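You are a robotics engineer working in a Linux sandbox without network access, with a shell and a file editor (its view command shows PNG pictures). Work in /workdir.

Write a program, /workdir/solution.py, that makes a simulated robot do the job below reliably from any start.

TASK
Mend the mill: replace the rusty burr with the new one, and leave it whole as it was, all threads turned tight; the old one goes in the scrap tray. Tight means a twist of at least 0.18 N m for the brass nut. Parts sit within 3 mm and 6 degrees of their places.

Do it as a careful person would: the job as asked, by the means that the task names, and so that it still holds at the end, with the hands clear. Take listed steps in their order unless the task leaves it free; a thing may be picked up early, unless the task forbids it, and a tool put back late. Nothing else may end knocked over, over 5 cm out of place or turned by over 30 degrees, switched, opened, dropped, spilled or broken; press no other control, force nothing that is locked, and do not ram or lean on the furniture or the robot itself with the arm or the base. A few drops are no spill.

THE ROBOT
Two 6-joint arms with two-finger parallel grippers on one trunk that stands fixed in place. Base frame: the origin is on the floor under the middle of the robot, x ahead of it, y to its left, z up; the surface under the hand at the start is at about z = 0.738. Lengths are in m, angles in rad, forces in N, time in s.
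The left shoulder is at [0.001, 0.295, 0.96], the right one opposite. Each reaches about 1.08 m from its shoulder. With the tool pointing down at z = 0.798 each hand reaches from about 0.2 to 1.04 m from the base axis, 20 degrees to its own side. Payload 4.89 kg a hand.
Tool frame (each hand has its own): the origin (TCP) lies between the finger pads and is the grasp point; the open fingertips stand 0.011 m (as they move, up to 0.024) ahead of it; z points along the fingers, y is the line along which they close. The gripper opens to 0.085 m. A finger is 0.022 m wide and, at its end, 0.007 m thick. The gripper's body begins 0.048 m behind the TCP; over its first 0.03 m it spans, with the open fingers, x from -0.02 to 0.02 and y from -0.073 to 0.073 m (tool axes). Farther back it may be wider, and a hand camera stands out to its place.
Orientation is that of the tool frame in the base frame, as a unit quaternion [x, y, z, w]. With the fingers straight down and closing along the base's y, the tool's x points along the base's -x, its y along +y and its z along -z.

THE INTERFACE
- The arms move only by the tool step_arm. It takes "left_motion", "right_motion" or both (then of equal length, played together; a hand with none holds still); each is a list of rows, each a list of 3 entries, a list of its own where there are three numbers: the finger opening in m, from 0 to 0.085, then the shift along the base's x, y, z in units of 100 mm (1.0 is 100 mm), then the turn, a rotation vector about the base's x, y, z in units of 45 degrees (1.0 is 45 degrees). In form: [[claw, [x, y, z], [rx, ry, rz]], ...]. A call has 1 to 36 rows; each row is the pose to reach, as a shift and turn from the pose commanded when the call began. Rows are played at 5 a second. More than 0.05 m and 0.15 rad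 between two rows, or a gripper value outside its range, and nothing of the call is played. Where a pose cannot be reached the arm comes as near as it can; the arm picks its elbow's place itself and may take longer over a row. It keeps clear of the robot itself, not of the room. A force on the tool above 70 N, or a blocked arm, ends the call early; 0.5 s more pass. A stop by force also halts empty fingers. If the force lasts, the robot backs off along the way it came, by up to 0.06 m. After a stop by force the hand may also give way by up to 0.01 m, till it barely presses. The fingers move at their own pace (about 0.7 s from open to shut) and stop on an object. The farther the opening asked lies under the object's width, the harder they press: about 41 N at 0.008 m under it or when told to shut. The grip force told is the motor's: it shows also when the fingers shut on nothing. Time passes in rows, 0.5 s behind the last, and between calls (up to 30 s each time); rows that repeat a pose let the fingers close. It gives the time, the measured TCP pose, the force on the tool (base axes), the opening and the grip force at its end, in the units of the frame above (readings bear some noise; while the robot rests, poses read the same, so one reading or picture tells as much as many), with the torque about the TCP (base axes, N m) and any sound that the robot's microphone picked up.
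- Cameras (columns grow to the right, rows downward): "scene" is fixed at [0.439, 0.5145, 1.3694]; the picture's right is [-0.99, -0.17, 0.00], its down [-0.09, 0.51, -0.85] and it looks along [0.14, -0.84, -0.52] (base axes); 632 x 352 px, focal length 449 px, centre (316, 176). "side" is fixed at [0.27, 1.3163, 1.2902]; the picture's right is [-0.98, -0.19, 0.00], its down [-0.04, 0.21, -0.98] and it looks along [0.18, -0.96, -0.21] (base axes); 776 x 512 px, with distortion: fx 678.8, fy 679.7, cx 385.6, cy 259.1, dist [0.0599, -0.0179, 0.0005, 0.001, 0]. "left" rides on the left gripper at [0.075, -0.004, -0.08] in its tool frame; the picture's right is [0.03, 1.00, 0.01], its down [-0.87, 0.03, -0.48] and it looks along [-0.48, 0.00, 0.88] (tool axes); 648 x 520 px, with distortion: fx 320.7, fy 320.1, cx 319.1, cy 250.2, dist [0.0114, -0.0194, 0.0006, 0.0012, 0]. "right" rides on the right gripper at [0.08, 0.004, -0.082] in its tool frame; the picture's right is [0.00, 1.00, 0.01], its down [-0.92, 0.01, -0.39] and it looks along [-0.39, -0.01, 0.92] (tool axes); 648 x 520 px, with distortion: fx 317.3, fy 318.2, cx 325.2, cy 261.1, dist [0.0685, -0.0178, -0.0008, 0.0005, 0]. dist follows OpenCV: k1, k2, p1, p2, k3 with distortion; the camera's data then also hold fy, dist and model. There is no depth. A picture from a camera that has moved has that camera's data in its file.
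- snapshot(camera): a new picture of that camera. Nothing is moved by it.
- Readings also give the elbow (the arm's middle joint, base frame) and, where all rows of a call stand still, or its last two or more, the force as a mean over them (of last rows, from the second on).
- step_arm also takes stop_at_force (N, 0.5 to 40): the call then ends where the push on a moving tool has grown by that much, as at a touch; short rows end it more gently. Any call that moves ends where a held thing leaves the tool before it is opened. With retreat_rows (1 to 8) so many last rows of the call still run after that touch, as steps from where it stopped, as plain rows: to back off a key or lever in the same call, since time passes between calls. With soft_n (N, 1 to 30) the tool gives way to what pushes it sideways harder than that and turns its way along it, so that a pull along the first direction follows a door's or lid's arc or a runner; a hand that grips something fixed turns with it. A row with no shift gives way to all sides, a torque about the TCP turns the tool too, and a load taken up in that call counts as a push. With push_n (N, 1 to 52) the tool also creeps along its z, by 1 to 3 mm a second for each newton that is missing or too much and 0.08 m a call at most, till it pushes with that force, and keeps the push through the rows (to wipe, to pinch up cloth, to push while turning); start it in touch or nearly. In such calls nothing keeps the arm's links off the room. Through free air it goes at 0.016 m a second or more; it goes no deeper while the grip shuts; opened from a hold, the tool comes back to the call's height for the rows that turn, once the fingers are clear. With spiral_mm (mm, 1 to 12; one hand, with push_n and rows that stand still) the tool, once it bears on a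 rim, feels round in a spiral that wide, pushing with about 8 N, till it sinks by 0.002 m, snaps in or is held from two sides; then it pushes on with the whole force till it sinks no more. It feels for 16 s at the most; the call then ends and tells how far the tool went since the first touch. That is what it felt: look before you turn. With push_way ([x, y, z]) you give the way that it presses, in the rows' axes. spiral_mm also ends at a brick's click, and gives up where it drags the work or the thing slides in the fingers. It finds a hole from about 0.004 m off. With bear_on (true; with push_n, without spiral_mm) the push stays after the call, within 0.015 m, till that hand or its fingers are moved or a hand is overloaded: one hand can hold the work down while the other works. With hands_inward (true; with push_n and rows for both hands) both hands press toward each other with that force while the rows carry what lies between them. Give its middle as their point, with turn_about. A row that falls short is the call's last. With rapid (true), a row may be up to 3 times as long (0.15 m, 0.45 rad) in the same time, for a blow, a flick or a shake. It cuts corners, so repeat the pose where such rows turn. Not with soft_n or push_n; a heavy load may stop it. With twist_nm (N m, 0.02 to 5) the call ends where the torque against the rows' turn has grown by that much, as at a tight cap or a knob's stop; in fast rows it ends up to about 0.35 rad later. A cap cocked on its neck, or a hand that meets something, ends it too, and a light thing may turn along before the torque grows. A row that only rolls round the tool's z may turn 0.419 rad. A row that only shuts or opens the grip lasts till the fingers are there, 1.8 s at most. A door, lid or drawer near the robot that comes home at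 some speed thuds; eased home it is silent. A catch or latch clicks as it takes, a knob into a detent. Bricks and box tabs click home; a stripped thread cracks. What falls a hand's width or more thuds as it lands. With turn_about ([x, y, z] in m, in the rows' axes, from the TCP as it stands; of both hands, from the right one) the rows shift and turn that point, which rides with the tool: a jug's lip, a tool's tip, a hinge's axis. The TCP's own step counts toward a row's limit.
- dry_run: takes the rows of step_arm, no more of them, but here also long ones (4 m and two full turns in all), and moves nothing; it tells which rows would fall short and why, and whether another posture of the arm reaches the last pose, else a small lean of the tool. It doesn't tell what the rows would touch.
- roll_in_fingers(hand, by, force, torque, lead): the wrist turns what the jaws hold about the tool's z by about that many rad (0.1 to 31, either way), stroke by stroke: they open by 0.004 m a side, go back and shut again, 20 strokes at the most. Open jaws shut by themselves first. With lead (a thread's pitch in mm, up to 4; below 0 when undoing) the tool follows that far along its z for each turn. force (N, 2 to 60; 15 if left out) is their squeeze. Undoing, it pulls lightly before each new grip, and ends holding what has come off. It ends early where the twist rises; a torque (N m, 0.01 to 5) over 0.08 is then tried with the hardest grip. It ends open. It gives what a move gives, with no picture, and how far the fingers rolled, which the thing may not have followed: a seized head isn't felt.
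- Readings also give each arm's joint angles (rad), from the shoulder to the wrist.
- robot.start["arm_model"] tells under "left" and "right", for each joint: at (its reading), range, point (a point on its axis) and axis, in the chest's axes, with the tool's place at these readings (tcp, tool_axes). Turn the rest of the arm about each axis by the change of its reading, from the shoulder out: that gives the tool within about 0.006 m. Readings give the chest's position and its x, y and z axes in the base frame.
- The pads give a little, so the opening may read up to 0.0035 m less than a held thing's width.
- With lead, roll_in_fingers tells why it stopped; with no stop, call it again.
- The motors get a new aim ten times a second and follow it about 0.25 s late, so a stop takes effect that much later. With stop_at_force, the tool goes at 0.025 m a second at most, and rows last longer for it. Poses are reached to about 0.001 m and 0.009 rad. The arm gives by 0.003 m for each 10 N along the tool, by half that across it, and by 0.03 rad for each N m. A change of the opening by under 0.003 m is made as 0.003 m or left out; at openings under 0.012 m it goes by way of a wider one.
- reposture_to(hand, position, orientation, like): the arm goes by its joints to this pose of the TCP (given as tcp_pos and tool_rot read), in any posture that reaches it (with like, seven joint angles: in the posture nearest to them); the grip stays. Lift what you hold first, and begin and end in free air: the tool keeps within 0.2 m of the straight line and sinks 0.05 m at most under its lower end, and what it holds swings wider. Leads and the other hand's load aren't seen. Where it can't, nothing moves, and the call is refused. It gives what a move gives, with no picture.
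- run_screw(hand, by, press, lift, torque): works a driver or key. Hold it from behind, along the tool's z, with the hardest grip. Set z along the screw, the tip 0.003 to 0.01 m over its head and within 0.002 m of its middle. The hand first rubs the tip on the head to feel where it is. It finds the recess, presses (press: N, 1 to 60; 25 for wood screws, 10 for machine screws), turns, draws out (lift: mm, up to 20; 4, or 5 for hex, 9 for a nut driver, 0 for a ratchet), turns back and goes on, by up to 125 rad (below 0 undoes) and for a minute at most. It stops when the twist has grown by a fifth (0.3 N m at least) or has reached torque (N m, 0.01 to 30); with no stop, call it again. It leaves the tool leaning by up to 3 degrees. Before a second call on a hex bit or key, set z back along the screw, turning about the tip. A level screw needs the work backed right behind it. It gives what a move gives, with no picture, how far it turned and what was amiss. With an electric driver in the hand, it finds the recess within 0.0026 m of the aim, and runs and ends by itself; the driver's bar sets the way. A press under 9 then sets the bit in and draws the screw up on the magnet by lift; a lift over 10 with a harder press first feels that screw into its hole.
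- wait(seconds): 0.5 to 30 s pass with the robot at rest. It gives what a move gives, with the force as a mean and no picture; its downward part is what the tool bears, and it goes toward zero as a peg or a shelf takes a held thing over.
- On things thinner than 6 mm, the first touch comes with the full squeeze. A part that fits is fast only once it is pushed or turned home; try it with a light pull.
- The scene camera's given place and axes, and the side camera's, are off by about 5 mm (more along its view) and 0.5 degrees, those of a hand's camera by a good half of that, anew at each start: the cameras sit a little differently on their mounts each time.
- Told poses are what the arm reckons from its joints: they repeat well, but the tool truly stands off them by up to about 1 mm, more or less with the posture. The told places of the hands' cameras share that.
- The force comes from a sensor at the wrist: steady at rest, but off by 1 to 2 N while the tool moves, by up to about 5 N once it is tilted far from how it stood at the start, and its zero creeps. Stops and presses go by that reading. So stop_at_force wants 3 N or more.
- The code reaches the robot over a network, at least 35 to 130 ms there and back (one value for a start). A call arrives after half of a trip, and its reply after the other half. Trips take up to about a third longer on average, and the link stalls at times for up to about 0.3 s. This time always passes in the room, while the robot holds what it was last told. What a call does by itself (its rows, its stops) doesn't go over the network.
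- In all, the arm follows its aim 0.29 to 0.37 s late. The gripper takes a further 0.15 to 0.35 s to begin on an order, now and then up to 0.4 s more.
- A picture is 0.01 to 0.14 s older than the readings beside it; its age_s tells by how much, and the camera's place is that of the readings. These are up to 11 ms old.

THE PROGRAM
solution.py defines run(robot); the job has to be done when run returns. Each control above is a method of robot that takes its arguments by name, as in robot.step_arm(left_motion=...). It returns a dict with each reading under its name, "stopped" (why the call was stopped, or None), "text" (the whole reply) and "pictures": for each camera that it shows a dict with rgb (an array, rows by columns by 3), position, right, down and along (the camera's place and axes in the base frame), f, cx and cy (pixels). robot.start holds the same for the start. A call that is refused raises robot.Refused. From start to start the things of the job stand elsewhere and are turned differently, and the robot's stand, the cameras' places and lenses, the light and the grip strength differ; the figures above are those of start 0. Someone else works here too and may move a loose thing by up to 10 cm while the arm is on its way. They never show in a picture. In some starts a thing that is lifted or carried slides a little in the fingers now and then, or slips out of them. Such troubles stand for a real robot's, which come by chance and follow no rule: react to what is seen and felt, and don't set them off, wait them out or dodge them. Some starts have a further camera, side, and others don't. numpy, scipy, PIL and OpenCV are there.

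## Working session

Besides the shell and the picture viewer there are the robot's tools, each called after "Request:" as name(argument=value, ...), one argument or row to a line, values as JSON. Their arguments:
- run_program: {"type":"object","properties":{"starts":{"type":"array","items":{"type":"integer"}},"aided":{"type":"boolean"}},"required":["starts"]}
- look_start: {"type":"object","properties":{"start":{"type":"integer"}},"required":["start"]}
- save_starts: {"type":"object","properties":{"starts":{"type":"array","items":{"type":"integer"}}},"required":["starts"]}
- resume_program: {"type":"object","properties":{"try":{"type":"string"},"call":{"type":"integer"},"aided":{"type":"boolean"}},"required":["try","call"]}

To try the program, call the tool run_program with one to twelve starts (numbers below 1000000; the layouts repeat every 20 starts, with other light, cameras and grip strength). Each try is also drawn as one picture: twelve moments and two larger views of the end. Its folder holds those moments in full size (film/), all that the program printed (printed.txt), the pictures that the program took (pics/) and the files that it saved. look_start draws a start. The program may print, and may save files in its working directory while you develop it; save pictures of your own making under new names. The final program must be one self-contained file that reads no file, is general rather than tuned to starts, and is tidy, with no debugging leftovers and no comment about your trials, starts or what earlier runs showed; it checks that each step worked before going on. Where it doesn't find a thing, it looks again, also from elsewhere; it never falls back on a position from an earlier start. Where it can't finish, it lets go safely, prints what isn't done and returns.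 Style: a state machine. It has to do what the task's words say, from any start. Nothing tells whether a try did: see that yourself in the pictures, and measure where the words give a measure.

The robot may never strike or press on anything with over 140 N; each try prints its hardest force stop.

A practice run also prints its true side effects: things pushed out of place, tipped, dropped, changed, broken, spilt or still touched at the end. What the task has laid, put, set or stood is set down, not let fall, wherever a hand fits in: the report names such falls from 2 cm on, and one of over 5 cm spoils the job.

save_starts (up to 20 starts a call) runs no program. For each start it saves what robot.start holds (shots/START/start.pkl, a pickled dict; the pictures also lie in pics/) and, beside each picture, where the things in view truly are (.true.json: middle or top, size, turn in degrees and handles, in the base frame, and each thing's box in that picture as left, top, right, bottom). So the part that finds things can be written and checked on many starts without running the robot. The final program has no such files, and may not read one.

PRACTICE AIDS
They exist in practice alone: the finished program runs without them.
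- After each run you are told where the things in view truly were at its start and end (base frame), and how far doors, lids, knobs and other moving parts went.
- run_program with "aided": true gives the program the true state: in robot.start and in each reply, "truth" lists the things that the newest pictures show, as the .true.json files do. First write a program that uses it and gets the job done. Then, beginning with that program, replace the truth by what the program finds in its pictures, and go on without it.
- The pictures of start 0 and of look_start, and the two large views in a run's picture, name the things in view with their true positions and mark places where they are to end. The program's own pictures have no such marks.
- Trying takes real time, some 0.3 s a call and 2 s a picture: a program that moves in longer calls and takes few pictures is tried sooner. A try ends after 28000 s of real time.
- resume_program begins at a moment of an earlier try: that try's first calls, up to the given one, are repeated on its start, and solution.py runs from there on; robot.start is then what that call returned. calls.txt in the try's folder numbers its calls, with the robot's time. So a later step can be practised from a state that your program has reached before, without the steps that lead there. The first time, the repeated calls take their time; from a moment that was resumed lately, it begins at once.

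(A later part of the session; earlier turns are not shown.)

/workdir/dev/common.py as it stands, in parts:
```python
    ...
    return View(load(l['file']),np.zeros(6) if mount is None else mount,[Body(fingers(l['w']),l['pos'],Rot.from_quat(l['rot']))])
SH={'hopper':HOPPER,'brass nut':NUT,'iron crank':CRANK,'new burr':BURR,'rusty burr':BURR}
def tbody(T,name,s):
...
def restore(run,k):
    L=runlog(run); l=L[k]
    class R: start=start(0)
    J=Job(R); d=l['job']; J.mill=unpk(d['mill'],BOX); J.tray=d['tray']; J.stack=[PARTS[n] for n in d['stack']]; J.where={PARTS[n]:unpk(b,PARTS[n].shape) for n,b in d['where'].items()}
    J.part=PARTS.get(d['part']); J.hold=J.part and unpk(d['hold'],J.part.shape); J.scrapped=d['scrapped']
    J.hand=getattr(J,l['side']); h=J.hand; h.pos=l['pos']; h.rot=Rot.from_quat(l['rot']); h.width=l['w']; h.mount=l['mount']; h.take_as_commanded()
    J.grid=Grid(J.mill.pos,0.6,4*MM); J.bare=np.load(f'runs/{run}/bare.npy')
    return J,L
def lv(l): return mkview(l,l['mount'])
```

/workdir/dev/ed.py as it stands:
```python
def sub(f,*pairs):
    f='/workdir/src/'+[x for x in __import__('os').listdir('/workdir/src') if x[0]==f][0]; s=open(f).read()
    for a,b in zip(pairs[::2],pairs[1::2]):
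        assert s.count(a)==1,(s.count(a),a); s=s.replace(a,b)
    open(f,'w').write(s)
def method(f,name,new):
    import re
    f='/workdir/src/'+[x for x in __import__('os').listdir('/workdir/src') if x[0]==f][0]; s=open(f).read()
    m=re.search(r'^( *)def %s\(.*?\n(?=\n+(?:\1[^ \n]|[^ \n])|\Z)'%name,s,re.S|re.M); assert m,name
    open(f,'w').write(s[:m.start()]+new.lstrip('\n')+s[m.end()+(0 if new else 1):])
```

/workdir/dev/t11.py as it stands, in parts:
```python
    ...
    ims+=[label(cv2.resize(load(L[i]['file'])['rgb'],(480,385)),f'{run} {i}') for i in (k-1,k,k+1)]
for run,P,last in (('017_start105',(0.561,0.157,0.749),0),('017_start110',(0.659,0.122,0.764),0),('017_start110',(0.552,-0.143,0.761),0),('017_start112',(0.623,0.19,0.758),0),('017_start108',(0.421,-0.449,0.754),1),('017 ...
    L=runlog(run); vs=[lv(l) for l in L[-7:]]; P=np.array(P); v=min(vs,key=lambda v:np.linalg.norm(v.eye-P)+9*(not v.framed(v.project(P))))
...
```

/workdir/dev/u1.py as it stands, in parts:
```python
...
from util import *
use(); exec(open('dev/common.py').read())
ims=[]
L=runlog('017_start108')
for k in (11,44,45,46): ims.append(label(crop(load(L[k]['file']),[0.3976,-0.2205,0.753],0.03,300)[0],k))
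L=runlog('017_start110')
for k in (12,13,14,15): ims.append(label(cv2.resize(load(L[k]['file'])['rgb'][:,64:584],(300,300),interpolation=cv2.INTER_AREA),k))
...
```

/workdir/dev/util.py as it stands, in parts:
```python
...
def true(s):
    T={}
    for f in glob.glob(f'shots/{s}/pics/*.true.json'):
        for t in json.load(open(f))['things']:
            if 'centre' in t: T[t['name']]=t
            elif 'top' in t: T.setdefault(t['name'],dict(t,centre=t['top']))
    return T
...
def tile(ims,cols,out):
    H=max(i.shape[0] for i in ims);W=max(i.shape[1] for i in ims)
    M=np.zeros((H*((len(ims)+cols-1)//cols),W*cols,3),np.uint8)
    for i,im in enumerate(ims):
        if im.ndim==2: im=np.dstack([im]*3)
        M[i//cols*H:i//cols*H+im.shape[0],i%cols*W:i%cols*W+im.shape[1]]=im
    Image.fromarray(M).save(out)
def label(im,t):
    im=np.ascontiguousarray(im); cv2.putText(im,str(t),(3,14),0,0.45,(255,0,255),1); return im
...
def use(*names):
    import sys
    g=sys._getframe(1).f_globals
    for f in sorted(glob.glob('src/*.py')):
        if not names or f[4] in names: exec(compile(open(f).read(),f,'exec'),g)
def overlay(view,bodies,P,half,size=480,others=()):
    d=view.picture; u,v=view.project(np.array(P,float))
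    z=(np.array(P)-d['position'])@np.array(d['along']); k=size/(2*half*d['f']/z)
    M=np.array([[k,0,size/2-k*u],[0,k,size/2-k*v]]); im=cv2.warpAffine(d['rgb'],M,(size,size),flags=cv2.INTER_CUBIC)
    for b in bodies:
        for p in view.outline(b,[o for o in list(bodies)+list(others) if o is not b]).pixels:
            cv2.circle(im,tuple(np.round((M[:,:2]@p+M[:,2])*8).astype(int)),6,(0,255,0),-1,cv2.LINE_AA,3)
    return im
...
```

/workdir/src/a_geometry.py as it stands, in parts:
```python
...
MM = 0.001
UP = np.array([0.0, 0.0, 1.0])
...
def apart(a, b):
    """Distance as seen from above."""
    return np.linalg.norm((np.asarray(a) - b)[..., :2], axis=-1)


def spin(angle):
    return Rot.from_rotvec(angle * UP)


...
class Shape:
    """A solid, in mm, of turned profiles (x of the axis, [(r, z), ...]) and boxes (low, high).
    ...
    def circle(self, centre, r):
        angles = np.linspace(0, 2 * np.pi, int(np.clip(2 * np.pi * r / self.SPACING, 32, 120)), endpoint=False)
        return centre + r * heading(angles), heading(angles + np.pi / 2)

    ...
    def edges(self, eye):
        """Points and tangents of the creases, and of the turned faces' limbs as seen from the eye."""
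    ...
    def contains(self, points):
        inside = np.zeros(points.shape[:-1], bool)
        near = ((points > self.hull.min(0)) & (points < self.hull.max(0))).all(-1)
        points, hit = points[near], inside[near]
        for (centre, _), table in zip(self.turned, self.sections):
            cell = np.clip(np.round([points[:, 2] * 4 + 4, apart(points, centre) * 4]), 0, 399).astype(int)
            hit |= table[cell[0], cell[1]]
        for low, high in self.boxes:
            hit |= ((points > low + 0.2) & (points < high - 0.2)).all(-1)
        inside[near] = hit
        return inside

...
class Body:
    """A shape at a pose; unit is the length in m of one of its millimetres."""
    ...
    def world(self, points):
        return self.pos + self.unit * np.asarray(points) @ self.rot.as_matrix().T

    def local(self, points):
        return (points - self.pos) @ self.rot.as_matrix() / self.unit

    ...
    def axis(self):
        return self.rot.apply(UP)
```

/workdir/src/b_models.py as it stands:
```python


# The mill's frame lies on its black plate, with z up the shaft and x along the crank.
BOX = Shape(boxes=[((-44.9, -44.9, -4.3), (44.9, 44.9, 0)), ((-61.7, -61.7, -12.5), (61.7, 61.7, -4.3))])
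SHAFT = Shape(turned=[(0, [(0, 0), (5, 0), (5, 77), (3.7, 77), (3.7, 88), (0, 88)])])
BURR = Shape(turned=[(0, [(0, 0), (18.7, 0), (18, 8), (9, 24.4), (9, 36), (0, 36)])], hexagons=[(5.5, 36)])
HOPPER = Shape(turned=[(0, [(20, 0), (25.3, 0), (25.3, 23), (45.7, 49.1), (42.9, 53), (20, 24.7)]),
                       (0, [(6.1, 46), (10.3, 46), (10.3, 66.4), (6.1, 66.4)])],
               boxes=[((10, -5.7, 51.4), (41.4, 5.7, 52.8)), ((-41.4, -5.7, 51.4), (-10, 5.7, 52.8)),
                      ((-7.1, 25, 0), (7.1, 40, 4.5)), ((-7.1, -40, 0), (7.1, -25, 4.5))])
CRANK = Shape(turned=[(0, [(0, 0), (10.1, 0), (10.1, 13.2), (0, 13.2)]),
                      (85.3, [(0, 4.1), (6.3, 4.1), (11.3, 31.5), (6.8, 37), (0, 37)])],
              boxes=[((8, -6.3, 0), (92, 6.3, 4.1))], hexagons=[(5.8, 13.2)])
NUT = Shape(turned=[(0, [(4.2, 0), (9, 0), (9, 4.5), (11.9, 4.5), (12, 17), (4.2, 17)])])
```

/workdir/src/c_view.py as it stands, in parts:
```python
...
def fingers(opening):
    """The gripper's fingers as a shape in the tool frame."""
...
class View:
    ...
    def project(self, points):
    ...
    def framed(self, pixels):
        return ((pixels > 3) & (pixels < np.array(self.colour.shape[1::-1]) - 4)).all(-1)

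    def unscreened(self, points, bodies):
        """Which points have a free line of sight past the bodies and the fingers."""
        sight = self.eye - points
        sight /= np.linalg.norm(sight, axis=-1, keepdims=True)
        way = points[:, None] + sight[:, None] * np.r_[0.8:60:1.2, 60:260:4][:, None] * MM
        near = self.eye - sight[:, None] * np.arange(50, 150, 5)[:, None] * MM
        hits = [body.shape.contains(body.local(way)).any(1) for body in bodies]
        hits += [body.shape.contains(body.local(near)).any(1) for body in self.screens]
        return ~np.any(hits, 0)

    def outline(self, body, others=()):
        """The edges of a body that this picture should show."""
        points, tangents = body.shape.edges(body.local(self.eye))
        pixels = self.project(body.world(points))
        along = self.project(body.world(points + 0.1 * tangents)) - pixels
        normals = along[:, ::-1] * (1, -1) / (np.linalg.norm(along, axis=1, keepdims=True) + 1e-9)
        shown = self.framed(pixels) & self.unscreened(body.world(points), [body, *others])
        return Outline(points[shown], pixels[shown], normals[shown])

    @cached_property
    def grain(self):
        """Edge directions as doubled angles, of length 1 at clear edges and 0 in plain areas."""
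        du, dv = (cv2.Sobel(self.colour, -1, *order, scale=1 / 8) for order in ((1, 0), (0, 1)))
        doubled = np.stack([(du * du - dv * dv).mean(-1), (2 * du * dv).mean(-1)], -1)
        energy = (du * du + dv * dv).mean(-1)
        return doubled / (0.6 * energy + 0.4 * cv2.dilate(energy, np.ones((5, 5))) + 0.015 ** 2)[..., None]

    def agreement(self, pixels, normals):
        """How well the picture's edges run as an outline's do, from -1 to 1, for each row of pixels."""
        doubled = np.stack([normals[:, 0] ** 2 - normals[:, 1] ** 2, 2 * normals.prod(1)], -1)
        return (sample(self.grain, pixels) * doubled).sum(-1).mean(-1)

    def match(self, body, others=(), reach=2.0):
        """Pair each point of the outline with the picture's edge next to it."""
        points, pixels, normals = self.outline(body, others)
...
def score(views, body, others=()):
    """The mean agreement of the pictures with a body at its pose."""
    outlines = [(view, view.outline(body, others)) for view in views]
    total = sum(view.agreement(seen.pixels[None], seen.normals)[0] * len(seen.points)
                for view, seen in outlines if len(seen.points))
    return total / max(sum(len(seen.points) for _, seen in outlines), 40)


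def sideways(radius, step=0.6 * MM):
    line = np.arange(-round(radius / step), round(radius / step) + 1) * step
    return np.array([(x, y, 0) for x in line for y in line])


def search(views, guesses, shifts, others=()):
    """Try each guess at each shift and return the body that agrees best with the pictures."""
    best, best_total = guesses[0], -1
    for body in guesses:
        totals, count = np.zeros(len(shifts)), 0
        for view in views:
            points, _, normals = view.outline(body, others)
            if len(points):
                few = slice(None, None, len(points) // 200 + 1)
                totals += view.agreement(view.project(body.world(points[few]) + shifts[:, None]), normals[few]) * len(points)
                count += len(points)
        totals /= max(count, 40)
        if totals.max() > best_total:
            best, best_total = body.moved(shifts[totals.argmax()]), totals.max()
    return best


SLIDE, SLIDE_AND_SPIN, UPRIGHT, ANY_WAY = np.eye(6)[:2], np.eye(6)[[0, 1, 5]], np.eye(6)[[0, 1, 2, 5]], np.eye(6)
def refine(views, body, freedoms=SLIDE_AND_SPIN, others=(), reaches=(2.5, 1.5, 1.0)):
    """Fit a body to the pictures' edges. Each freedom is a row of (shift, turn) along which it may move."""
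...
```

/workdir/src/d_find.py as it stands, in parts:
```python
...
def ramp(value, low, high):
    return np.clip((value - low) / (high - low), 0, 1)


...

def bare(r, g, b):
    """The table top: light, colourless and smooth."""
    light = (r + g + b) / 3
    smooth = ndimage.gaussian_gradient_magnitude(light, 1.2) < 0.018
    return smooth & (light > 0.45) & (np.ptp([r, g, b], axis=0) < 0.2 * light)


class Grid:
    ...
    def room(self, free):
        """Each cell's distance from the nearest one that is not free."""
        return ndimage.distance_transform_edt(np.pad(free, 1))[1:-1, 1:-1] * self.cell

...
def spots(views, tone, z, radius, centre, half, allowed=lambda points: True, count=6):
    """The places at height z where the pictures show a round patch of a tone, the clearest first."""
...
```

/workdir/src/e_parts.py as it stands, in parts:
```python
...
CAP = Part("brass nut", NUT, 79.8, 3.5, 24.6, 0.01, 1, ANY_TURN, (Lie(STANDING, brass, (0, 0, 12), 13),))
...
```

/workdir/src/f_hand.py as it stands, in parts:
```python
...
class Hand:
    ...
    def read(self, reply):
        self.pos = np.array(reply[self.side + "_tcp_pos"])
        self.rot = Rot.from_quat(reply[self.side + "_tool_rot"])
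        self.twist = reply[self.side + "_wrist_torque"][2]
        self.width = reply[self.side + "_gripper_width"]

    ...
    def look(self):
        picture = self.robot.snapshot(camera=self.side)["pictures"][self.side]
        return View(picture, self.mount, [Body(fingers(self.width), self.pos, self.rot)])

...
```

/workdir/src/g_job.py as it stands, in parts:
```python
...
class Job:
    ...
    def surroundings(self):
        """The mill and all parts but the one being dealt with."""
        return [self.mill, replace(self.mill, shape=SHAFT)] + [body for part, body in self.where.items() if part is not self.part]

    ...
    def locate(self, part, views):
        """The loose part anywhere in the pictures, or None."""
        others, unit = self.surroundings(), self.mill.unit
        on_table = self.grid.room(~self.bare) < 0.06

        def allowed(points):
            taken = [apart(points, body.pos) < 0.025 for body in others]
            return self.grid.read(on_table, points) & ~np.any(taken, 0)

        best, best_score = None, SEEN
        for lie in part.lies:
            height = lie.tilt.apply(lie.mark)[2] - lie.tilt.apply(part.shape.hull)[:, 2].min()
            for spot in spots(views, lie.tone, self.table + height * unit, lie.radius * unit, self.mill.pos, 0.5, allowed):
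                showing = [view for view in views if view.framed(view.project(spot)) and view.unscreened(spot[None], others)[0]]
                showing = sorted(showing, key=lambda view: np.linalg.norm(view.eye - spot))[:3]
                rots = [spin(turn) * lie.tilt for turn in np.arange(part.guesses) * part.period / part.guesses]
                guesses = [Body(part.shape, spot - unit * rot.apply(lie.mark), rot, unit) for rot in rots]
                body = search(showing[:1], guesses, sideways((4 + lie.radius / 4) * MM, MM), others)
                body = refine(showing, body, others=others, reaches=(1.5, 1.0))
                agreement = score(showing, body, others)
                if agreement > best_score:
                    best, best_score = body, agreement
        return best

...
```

View /workdir/v/u1.png

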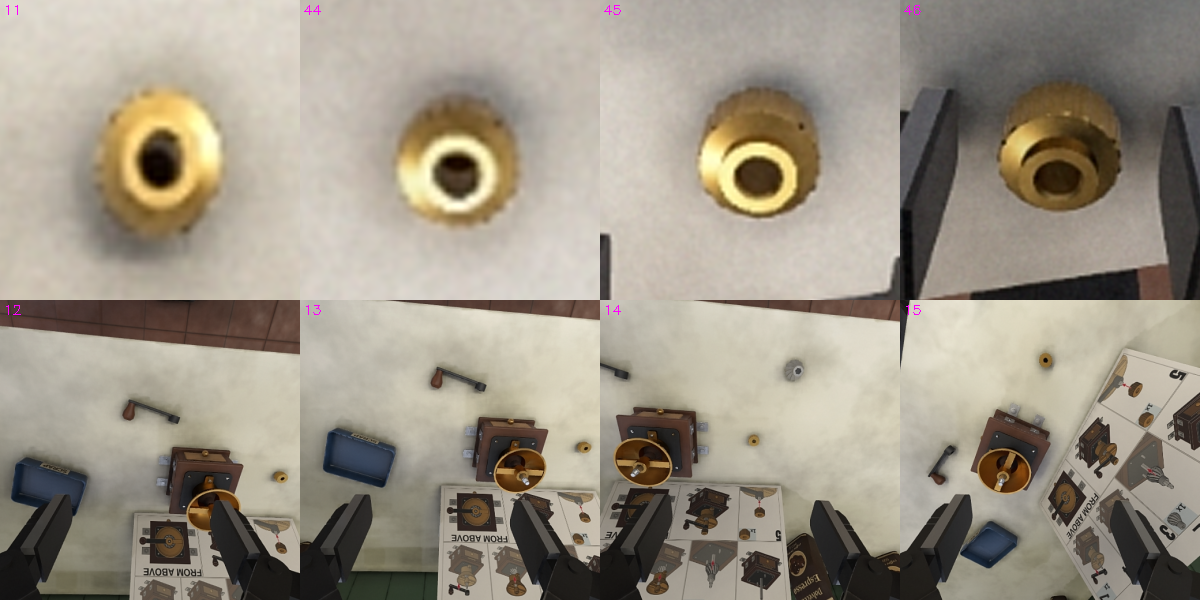

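```bash
cd /workdir && cat > dev/u2.py <<'E'
import sys; sys.path.insert(0,'dev')
from util import *
use(); exec(open('dev/common.py').read())
from scipy.optimize import minimize
ims=[]
J,L=restore('017_start108',44); u=J.mill.unit
V=[lv(L[k]) for k in (45,46,49,50)]
def nut(p): return Shape(turned=[(0,[(p[3],0),(p[0],0),(p[0],p[1]),(11.9,p[2]),(12,17),(p[3],17)])])
best=[]
for rc in (6.8,7.2,7.6):
  for h in (2,3,4):
    for h2 in (5,6,7):
        b=Body(nut([rc,h,h2,4.2]),np.array([0.3976,-0.2205,J.table+17*u]),Rot.from_euler('y',np.pi),u)
        b=refine(V[:2],search(V[:2],[b],sideways(0.002)),SLIDE); best.append((round(score(V[:2],b),3),rc,h,h2,b))
best.sort(key=lambda x:-x[0]); print([b[:4] for b in best[:6]])
b=best[0][4]; ims+=[overlay(v,[b],b.pos,0.025,300) for v in V[:2]]
# standing nut in another run
J,L=restore('017_start109',5); ks=[k for k,l in enumerate(L) if l['job']['part']=='brass nut' and l['state']=='pick']; J,L=restore('017_start109',ks[-1]); V2=[lv(L[k]) for k in ks]
for sh in (NUT,b.shape):
    c=replace(J.where[CAP],shape=sh); c=refine(V2,c,SLIDE); print([round(score([v],c),2) for v in V2],c.pos*1e3); ims.append(overlay(V2[-1],[c],c.pos,0.025,300))
# crank
J,L=restore('017_start110',12); u=J.mill.unit; V=[lv(L[k]) for k in range(12,19)]
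sp=spots(V,brown,J.table+0.011,0.012,J.mill.pos,0.5); print(sp)
sp=[s for s in sp if apart(s,J.mill.pos)>0.1 and s[0]<0.6][0]
show=[v for v in V if v.framed(v.project(sp))][:4]
g=[Body(CRANK,sp-u*r.apply((85.3,0,28)),r,u) for r in [spin(t)*Rot.from_euler('x',s*np.pi/2) for s in (-1,1) for t in np.radians(range(0,360,4))]]
c=search(show[:1],g,sideways(0.006,MM)); c=refine(show,c); print(score(show,c),c.rot.as_euler('ZYX',True),c.pos[2]-J.table)
c=refine(show,c,ANY_WAY); print(score(show,c),c.rot.as_euler('ZYX',True),c.pos[2]-J.table)
ims+=[overlay(v,[c],c.world([45,0,15]),0.07,300) for v in show[:4]]
tile(ims,4,'v/u1.png')
E
python3 dev/u2.py
```

```text
[(np.float64(0.558), 7.6, 4, 5), (np.float64(0.554), 7.6, 2, 5), (np.float64(0.55), 7.2, 2, 5), (np.float64(0.55), 7.6, 3, 5), (np.float64(0.532), 7.2, 4, 5), (np.float64(0.528), 7.2, 3, 5)]
[np.float64(0.7), np.float64(0.77), np.float64(0.71)] [ 504.53  -179.483  746.617]
[np.float64(0.7), np.float64(0.77), np.float64(0.7)] [ 504.489 -179.528  746.617]
[[ 0.542 -0.182  0.76 ]
 [ 0.693  0.151  0.76 ]
 [ 0.355 -0.218  0.76 ]
 [ 0.885 -0.165  0.76 ]
 [ 0.835  0.192  0.76 ]
 [ 1.068 -0.379  0.76 ]]
0.40273331175326793 [-108.974    0.     -90.   ] 0.01100000000000001
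0.483207306070408 [-109.149    2.325  -80.026] 0.01112385814878658
```

View /workdir/v/u1.png

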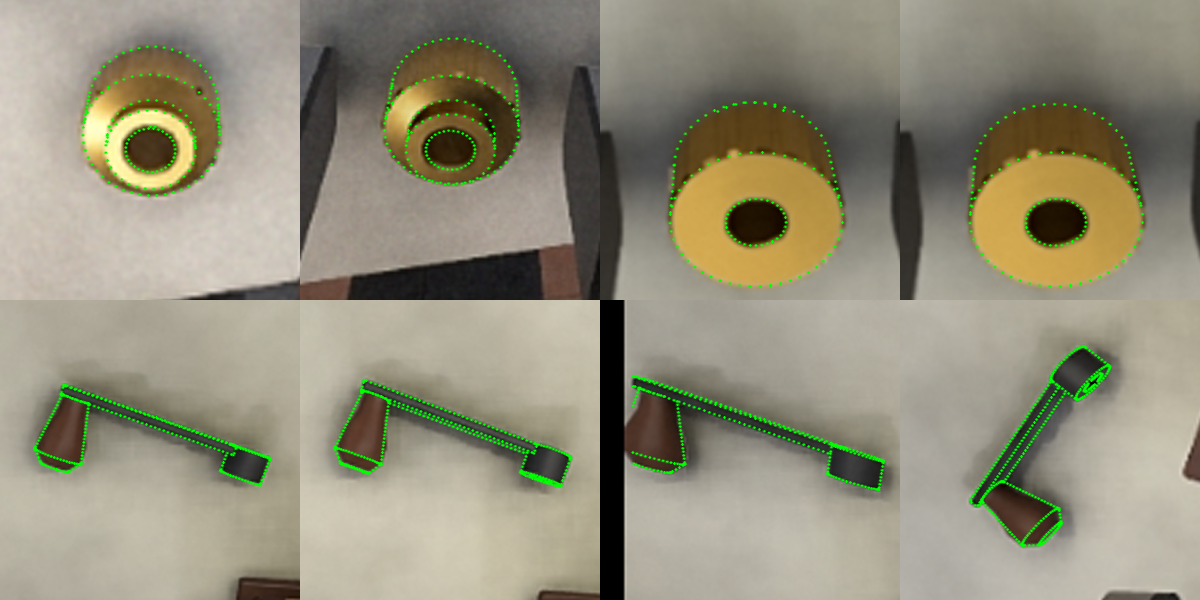

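```bash
cd /workdir && cat > dev/u3.py <<'E'
import sys; sys.path.insert(0,'dev')
from util import *
use(); exec(open('dev/common.py').read())
ims=[]; names={}
for s in range(20):
    for n,t in true(s).items():
        if 'foot_top_z' in t: names.setdefault(n,[]).append(t['foot_top_z'][1]-t['foot_top_z'][0])
print({n:(len(v),round(max(v),3)) for n,v in names.items()})
for d in sorted(glob.glob('runs/01[67]_*'),key=lambda d:d[-3:])[:15]:
    J,L=restore(d[5:],11); im=np.dstack([J.bare*np.uint8(200)]*3); im=np.ascontiguousarray(im)
    def px(p): c=(np.array(p[:2])-J.grid.points[0,0,:2])/J.grid.cell; return (int(c[1]),int(c[0]))
    cv2.circle(im,px(J.tray),8,(0,0,255),-1); cv2.circle(im,px(J.right.base),int(0.35/0.004),(255,0,0),1);cv2.circle(im,px(J.right.base),int(0.6/0.004),(255,0,0),1)
    for l in L[11:20]:
        for n,b in l['job']['where'].items(): cv2.circle(im,px(b[0]),11 if n=='hopper' else 4,(255,160,0),-1)
    ims.append(label(im[::-1,::-1],d[-3:]))
tile(ims,5,'v/u1.png')
E
python3 dev/u3.py
```

```text
{'new burr': (20, 0.038), 'hopper': (20, 0.07), 'iron crank': (20, 0.044), 'brass nut': (20, 0.018), 'rusty burr': (20, 0.038), 'scrap tray': (15, 0.031), 'leaflet': (2, 0.267)}
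```

View /workdir/v/u1.png

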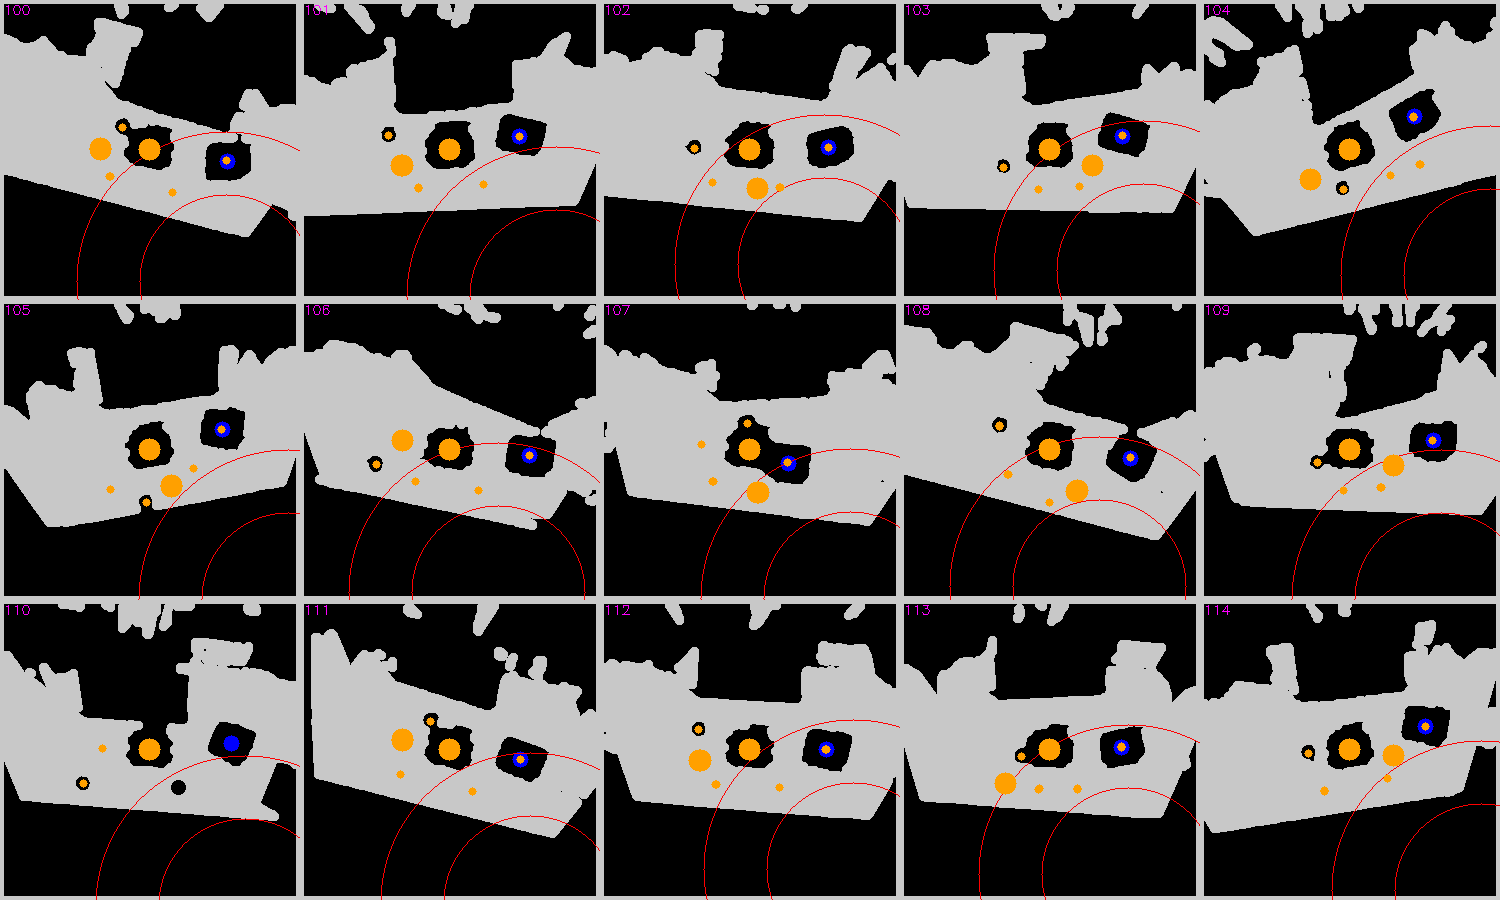

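View /workdir/runs/017_start105/film/09_390s.png

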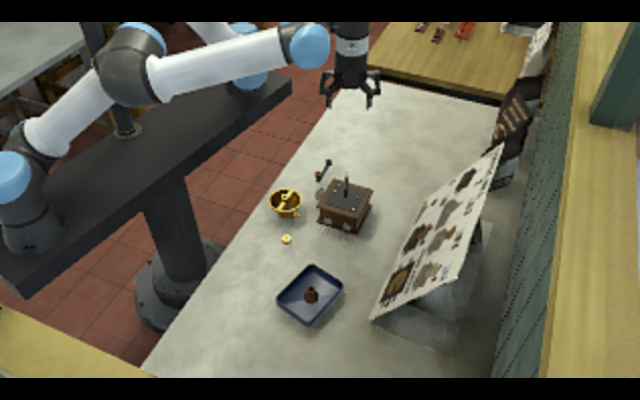

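```bash
cd /workdir && cat > dev/u4.py <<'E'
import sys; sys.path.insert(0,'dev')
from util import *
use(); exec(open('dev/common.py').read())
FIT = Shape(turned=[(0, [(0, 0), (5, 0), (5, 77), (3.7, 77), (3.7, 88), (0, 88)])],
  boxes=[((-61.7,-61.7,-74),(61.7,61.7,-66)),((-55,-55,-66),(55,55,-12.5)),((-6,-72,-50),(6,-55,-38))]+[((-2,y-2,0),(2,y+2,10)) for y in (-33,33)]+[((-85,y-9,-74),(85,y+9,-70)) for y in (-30,30)])
def steel(r,g,b):
    light=(r+g+b)/3
    rough=ndimage.grey_closing(light,5)-ndimage.grey_opening(light,5)
    grey=ndimage.minimum_filter(np.ptp([r,g,b],axis=0)<0.25*light+0.03,3)
    return ramp(rough,0.04,0.16)*grey
ims=[];ims2=[]
for run,ks in (('017_start105',(24,27)),('017_start110',(27,)),('017_start112',(20,))):
    J,L=restore(run,ks[0])
    for k in ks:
        v=lv(L[k]); ims.append(overlay(v,[J.mill,replace(J.mill,shape=FIT)],J.mill.pos-(0,0,0.04),0.125,400))
        t=steel(*cv2.split(v.colour)); im=np.ascontiguousarray(np.maximum(v.picture['rgb']//3,(t[...,None]*255).astype(np.uint8)))
        for i,s in enumerate(spots([v],steel,J.table+0.015,0.018,J.mill.pos,0.5)): cv2.putText(im,str(i),tuple(v.project(s).astype(int)+10),0,0.8,(255,0,0),2)
        ims2.append(cv2.resize(im,(400,321),interpolation=cv2.INTER_AREA))
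tile(ims+ims2,4,'v/u1.png')
E
python3 dev/u4.py
```

```text
(no output)
```

View /workdir/v/u1.png

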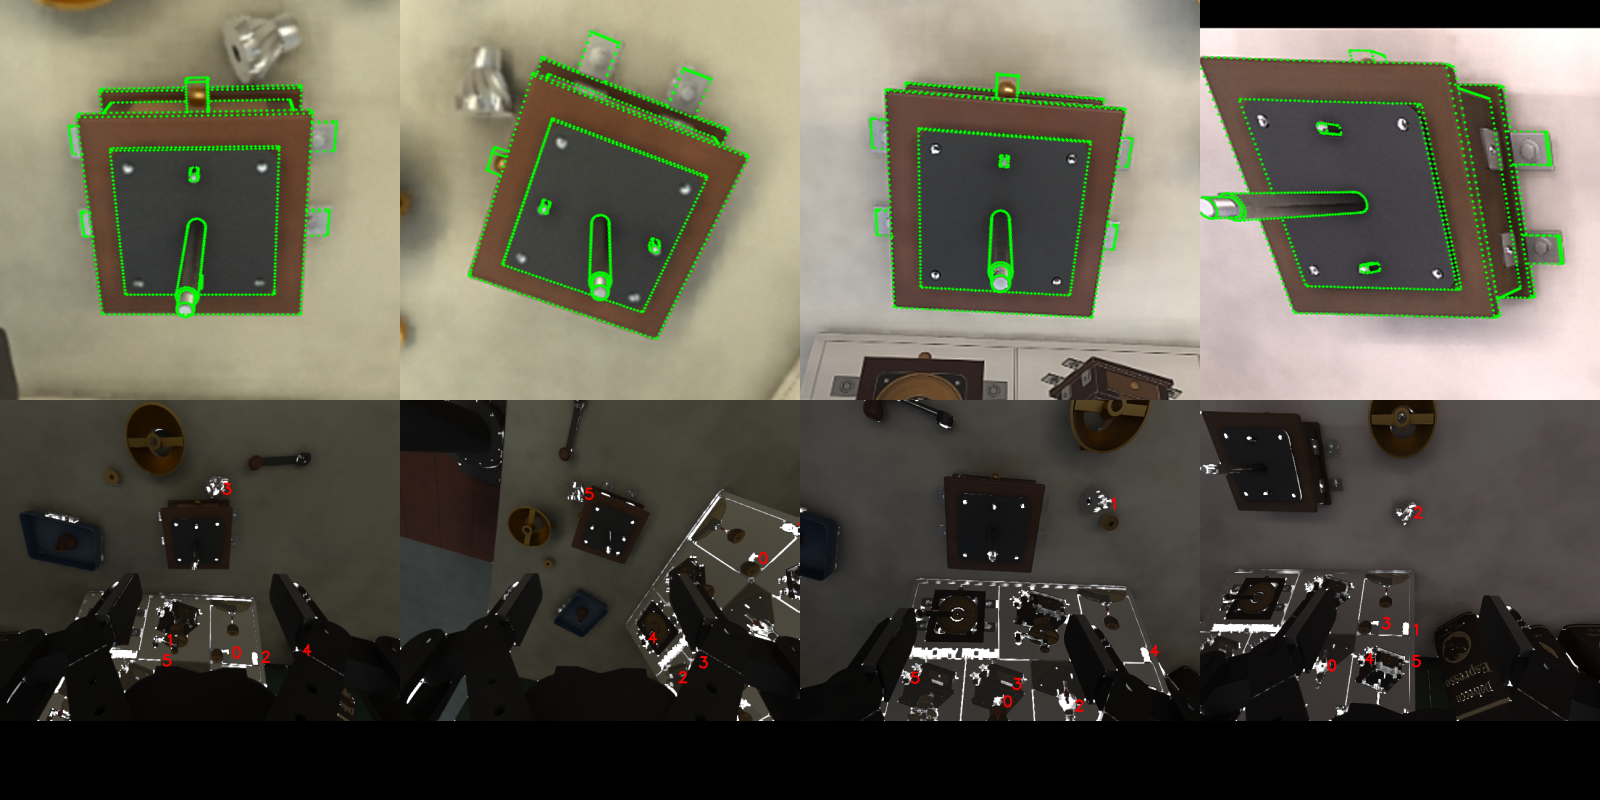

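```bash
cd /workdir && cp -r src dev/src_017 && cd dev && python3 - <<'E'
from ed import *
sub('a','''    @cached_property
    def hull(self):
        return np.concatenate([points for points, _ in self.creases])
''','''    @cached_property
    def hull(self):
        return np.concatenate([points for points, _ in self.creases])

    @cached_property
    def bounds(self):
        return np.array([self.hull.min(0), self.hull.max(0)])
''',
'''near = ((points > self.hull.min(0)) & (points < self.hull.max(0))).all(-1)''','''near = ((points > self.bounds[0]) & (points < self.bounds[1])).all(-1)''',
'''        return self.rot.apply(UP)
''','''        return self.rot.apply(UP)

    @property
    def tilt(self):
        return np.arccos(np.clip(self.axis[2], -1, 1))

    @cached_property
    def middle(self):
        return self.world(self.shape.bounds.mean(0))

    @cached_property
    def hull(self):
        return self.world(self.shape.hull)

    @property
    def bottom(self):
        return self.hull[:, 2].min()

    def blocks(self, origins, directions, distances):
        """Which rays run through the body at one of the distances."""
        radius = np.linalg.norm(np.ptp(self.shape.bounds, axis=0)) * self.unit / 2
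        hit = np.linalg.norm(np.cross(self.middle - origins, directions), axis=-1) < radius
        if hit.any():
            way = origins[hit, None] + directions[hit, None] * distances[:, None]
            hit[hit] = self.shape.contains(self.local(way)).any(1)
        return hit
''',
'''SHAFT = Shape(turned=[(0, [(0, 0), (5, 0), (5, 77), (3.7, 77), (3.7, 88), (0, 88)])])
''','''FITTINGS = Shape(turned=[(0, [(0, 0), (5, 0), (5, 77), (3.7, 77), (3.7, 88), (0, 88)])],
                 boxes=[((-2, -35, 0), (2, -31, 10)), ((-2, 31, 0), (2, 35, 10)), ((-6, -72, -50), (6, -55, -38)),
                        ((-55, -55, -66), (55, 55, -12.5)), ((-61.7, -61.7, -74), (61.7, 61.7, -66)),
                        ((-85, -39, -74), (85, -21, -71)), ((-85, 21, -74), (85, 39, -71))])
''',
'''[(4.2, 0), (9, 0), (9, 4.5), (11.9, 4.5), (12, 17), (4.2, 17)]''','''[(4.2, 0), (7.5, 0), (7.5, 3), (11.9, 5), (12, 17), (4.2, 17)]''',
'''# The mill's frame lies on its black plate, with z up the shaft and x along the crank.
''','''# The mill's frame lies on its black plate, with z up the shaft and x along the crank.
# Its fittings are the shaft, the two pins, the drawer's knob, the case, the base and the brackets.
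''')
open('/workdir/src/b_models.py','a').write('''

def tray_walls(length, width):
    x, y = length / MM / 2, width / MM / 2
    return Shape(boxes=[((-x, -y, -4), (x, 4 - y, 26)), ((-x, y - 4, -4), (x, y, 26)),
                        ((-x, -y, -4), (4 - x, y, 26)), ((x - 4, -y, -4), (x, y, 26))])


def finger_boxes(opening):
    """The gripper's fingers and their links, in the tool frame."""
    gap = opening / MM / 2
    halves = [((-11, gap, -14), (11, gap + 8, 24)), ((-13, gap + 3, -45), (13, gap + 20, 14)),
              ((-19, 5, -70), (19, gap + 35, -22))]
    return halves + [((x0, -y1, z0), (x1, -y0, z1)) for (x0, y0, z0), (x1, y1, z1) in halves]


PALM_CAMERA_WRIST = [((-42, -45, -180), (42, 45, -60)), ((40, -30, -120), (105, 30, -60)), ((-60, -130, -310), (60, 130, -180))]
''')
method('c','fingers','')
method('c','unscreened','''
    def unscreened(self, points, bodies):
        """Which points have a free line of sight past the bodies and the fingers."""
        sight = self.eye - points
        sight /= np.linalg.norm(sight, axis=-1, keepdims=True)
        hits = [body.blocks(points, sight, np.r_[0.8:60:1.2, 60:260:4] * MM) for body in bodies]
        hits += [body.blocks(self.eye - 0.15 * sight, sight, np.arange(0, 0.1, 0.005)) for body in self.screens]
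        return ~np.any(hits, 0)
''')
sub('c','''    def outline(self, body, others=()):
        """The edges of a body that this picture should show."""
        points, tangents = body.shape.edges(body.local(self.eye))
''','''    def shows(self, point, bodies):
        return self.framed(self.project(point)) and self.unscreened(point[None], bodies)[0]

    def outline(self, body, others=(), most=10000):
        """The edges of a body that this picture should show."""
        points, tangents = (column[::len(column) // most + 1] for column in body.shape.edges(body.local(self.eye)))
''',
'''            points, _, normals = view.outline(body, others)
            if len(points):
                few = slice(None, None, len(points) // 200 + 1)
                totals += view.agreement(view.project(body.world(points[few]) + shifts[:, None]), normals[few]) * len(points)
''','''            points, _, normals = view.outline(body, others, 300)
            if len(points):
                totals += view.agreement(view.project(body.world(points) + shifts[:, None]), normals) * len(points)
''')
sub('d','''def bare(r, g, b):''','''def steel(r, g, b):
    """Colourless and glittering."""
    light = (r + g + b) / 3
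    colourless = ndimage.minimum_filter(np.ptp([r, g, b], axis=0) < 0.25 * light + 0.03, 3)
    return ramp(ndimage.grey_closing(light, 5) - ndimage.grey_opening(light, 5), 0.03, 0.12) * colourless


def bare(r, g, b):''',
'''0)[-2]''','''0)[-3]''')
sub('f','Body(fingers(self.width), self.pos, self.rot)','Body(Shape(boxes=finger_boxes(self.width)), self.pos, self.rot)')
E
cd .. && sed -i 's/fingers(l\[.w.\])/Shape(boxes=finger_boxes(l["w"]))/' dev/common.py && cat > src/e_parts.py <<'E'


# ---------------------------------------------------------------- parts

# A way of lying: the turns to try for it, and the patch by which it is spotted (tone, place on the part, radius).
Lie = namedtuple("Lie", "rots tone mark radius")


def lie(patch, count, period=360, **tilt):
    """tilt gives the turns in degrees, about one axis after the other, that tip the part over."""
    tipped = Rot.from_euler("".join(tilt) or "z", [list(tilt.values()) or [0]], degrees=True)[0]
    return Lie([spin(turn) * tipped for turn in np.radians(np.arange(count) * period / count)], *patch)


@dataclass(frozen=True, eq=False)
class Part:
    """Lengths are in mm, and heights count from the part's foot."""

    name: str
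    shape: Shape
    seat: float        # height of its foot over the mill's plate
    period: float      # it looks the same after a turn by this angle
    grip: float        # height of the fingertips when it is taken standing
    neck: float        # its width there
    grip_turns: tuple  # yaws of the tool against the part
    waist: float       # height of the fingers' middle when it is taken lying
    girth: float       # its width there
    lies: list         # standing comes first


ANY_TURN = tuple(np.arange(24) * np.pi / 12)
BORE, GLITTER, RUST = (dark, (0, 0, 36), 5), (steel, (0, 0, 14), 17), (brown, (0, 0, 14), 18)
FUNNEL, KNOB, KNURL = (brass, (0, 0, 42), 45), (brown, (85.3, 0, 25), 12), (brass, (0, 0, 11), 13)
NEW = Part("new burr", BURR, 0, np.pi / 3, 25.5, 18.7, ANY_TURN, 9, 37,
           [lie(BORE, 4, 60), lie(GLITTER, 36, y=106), lie(GLITTER, 1, y=180)])
RUSTY = replace(NEW, name="rusty burr", lies=[Lie(rots, *RUST) for rots, *_ in NEW.lies])
BOWL = Part("hopper", HOPPER, 0, np.pi, 48, 20.7, (0, np.pi), 71, 20.7,
            [lie(FUNNEL, 36, 180)] + [lie(FUNNEL, 36, z=roll, y=tilt) for roll, tilt in ((0, 67), (-45, 76), (45, 76), (90, 83))])
HANDLE = Part("crank", CRANK, 66.6, 2 * np.pi, 5.8, 20.7, (np.pi / 2, -np.pi / 2), 18.5, 20.7,
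              [lie(KNOB, 120), lie(KNOB, 120, x=80, y=2.3), lie(KNOB, 120, x=-80, y=2.3)])
CAP = Part("brass nut", NUT, 79.8, 0.01, 3.5, 24.6, ANY_TURN, 13, 24.6, [lie(KNURL, 1), lie(KNURL, 24, y=90), lie(KNURL, 1, y=180)])
WORN, MENDED = [RUSTY, BOWL, HANDLE, CAP], [NEW, BOWL, HANDLE, CAP]
E
cat > dev/u5.py <<'E'
import sys,time; sys.path.insert(0,'dev')
from util import *
use(); exec(open('dev/common.py').read())
SHAFT=FITTINGS
for run,ks,part,P in (('017_start105',range(24,31),NEW,None),('017_start110',range(27,34),NEW,None),('017_start112',range(20,27),NEW,None),('017_start110',range(12,19),HANDLE,None),('017_start108',(11,43,44,45),CAP,None),('017_start110',range(12,19),CAP,None),('017_start110',range(12,19),NEW,None)):
    self,L=restore(run,ks[0]); self.part=part; others,unit=self.surroundings(),self.mill.unit
    on_table=self.grid.room(~self.bare)<0.04
    def allowed(points): return self.grid.read(on_table,points)&~np.any([apart(points,b.pos)<0.02 for b in others],0)
    print(run,part.name)
    for k in list(ks)[:5]:
        t0=time.time(); v=lv(L[k]); res=[]
        for i,l in enumerate(part.lies):
            height=l.rots[0].apply(l.mark)[2]-l.rots[0].apply(part.shape.hull)[:,2].min()
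            for spot in spots([v],l.tone,self.table+height*unit,l.radius*unit,self.mill.pos,0.5,allowed,4):
                if not v.shows(spot,others): continue
                b=search([v],[Body(part.shape,spot-unit*r.apply(l.mark),r,unit) for r in l.rots],sideways((4+l.radius/4)*MM,1.2*MM),others)
                b=refine([v],b,others=others,reaches=(1.5,1.0)); res.append((round(float(score([v],b,others)),2),i,(b.middle[:2]*1e3).round().astype(int).tolist(),round(np.degrees(b.yaw))))
        print('  ',k,'%.1fs'%(time.time()-t0),sorted(res,reverse=True)[:4])
E
python3 dev/u5.py
```

```text
Traceback (most recent call last):
  File "<stdin>", line 2, in <module>
  File "/workdir/dev/ed.py", line 4, in sub
    assert s.count(a)==1,(s.count(a),a); s=s.replace(a,b)
           ^^^^^^^^^^^^^
AssertionError: (0, 'SHAFT = Shape(turned=[(0, [(0, 0), (5, 0), (5, 77), (3.7, 77), (3.7, 88), (0, 88)])])\n')
Traceback (most recent call last):
  File "/workdir/dev/u5.py", line 3, in <module>
    use(); exec(open('dev/common.py').read())
    ~~~^^
  File "/workdir/dev/util.py", line 45, in use
    if not names or f[4] in names: exec(compile(open(f).read(),f,'exec'),g)
                                   ~~~~^^^^^^^^^^^^^^^^^^^^^^^^^^^^^^^^^^^^
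  File "src/e_parts.py", line 32, in <module>
    BORE, GLITTER, RUST = (dark, (0, 0, 36), 5), (steel, (0, 0, 14), 17), (brown, (0, 0, 14), 18)
                                                  ^^^^^
NameError: name 'steel' is not defined
```

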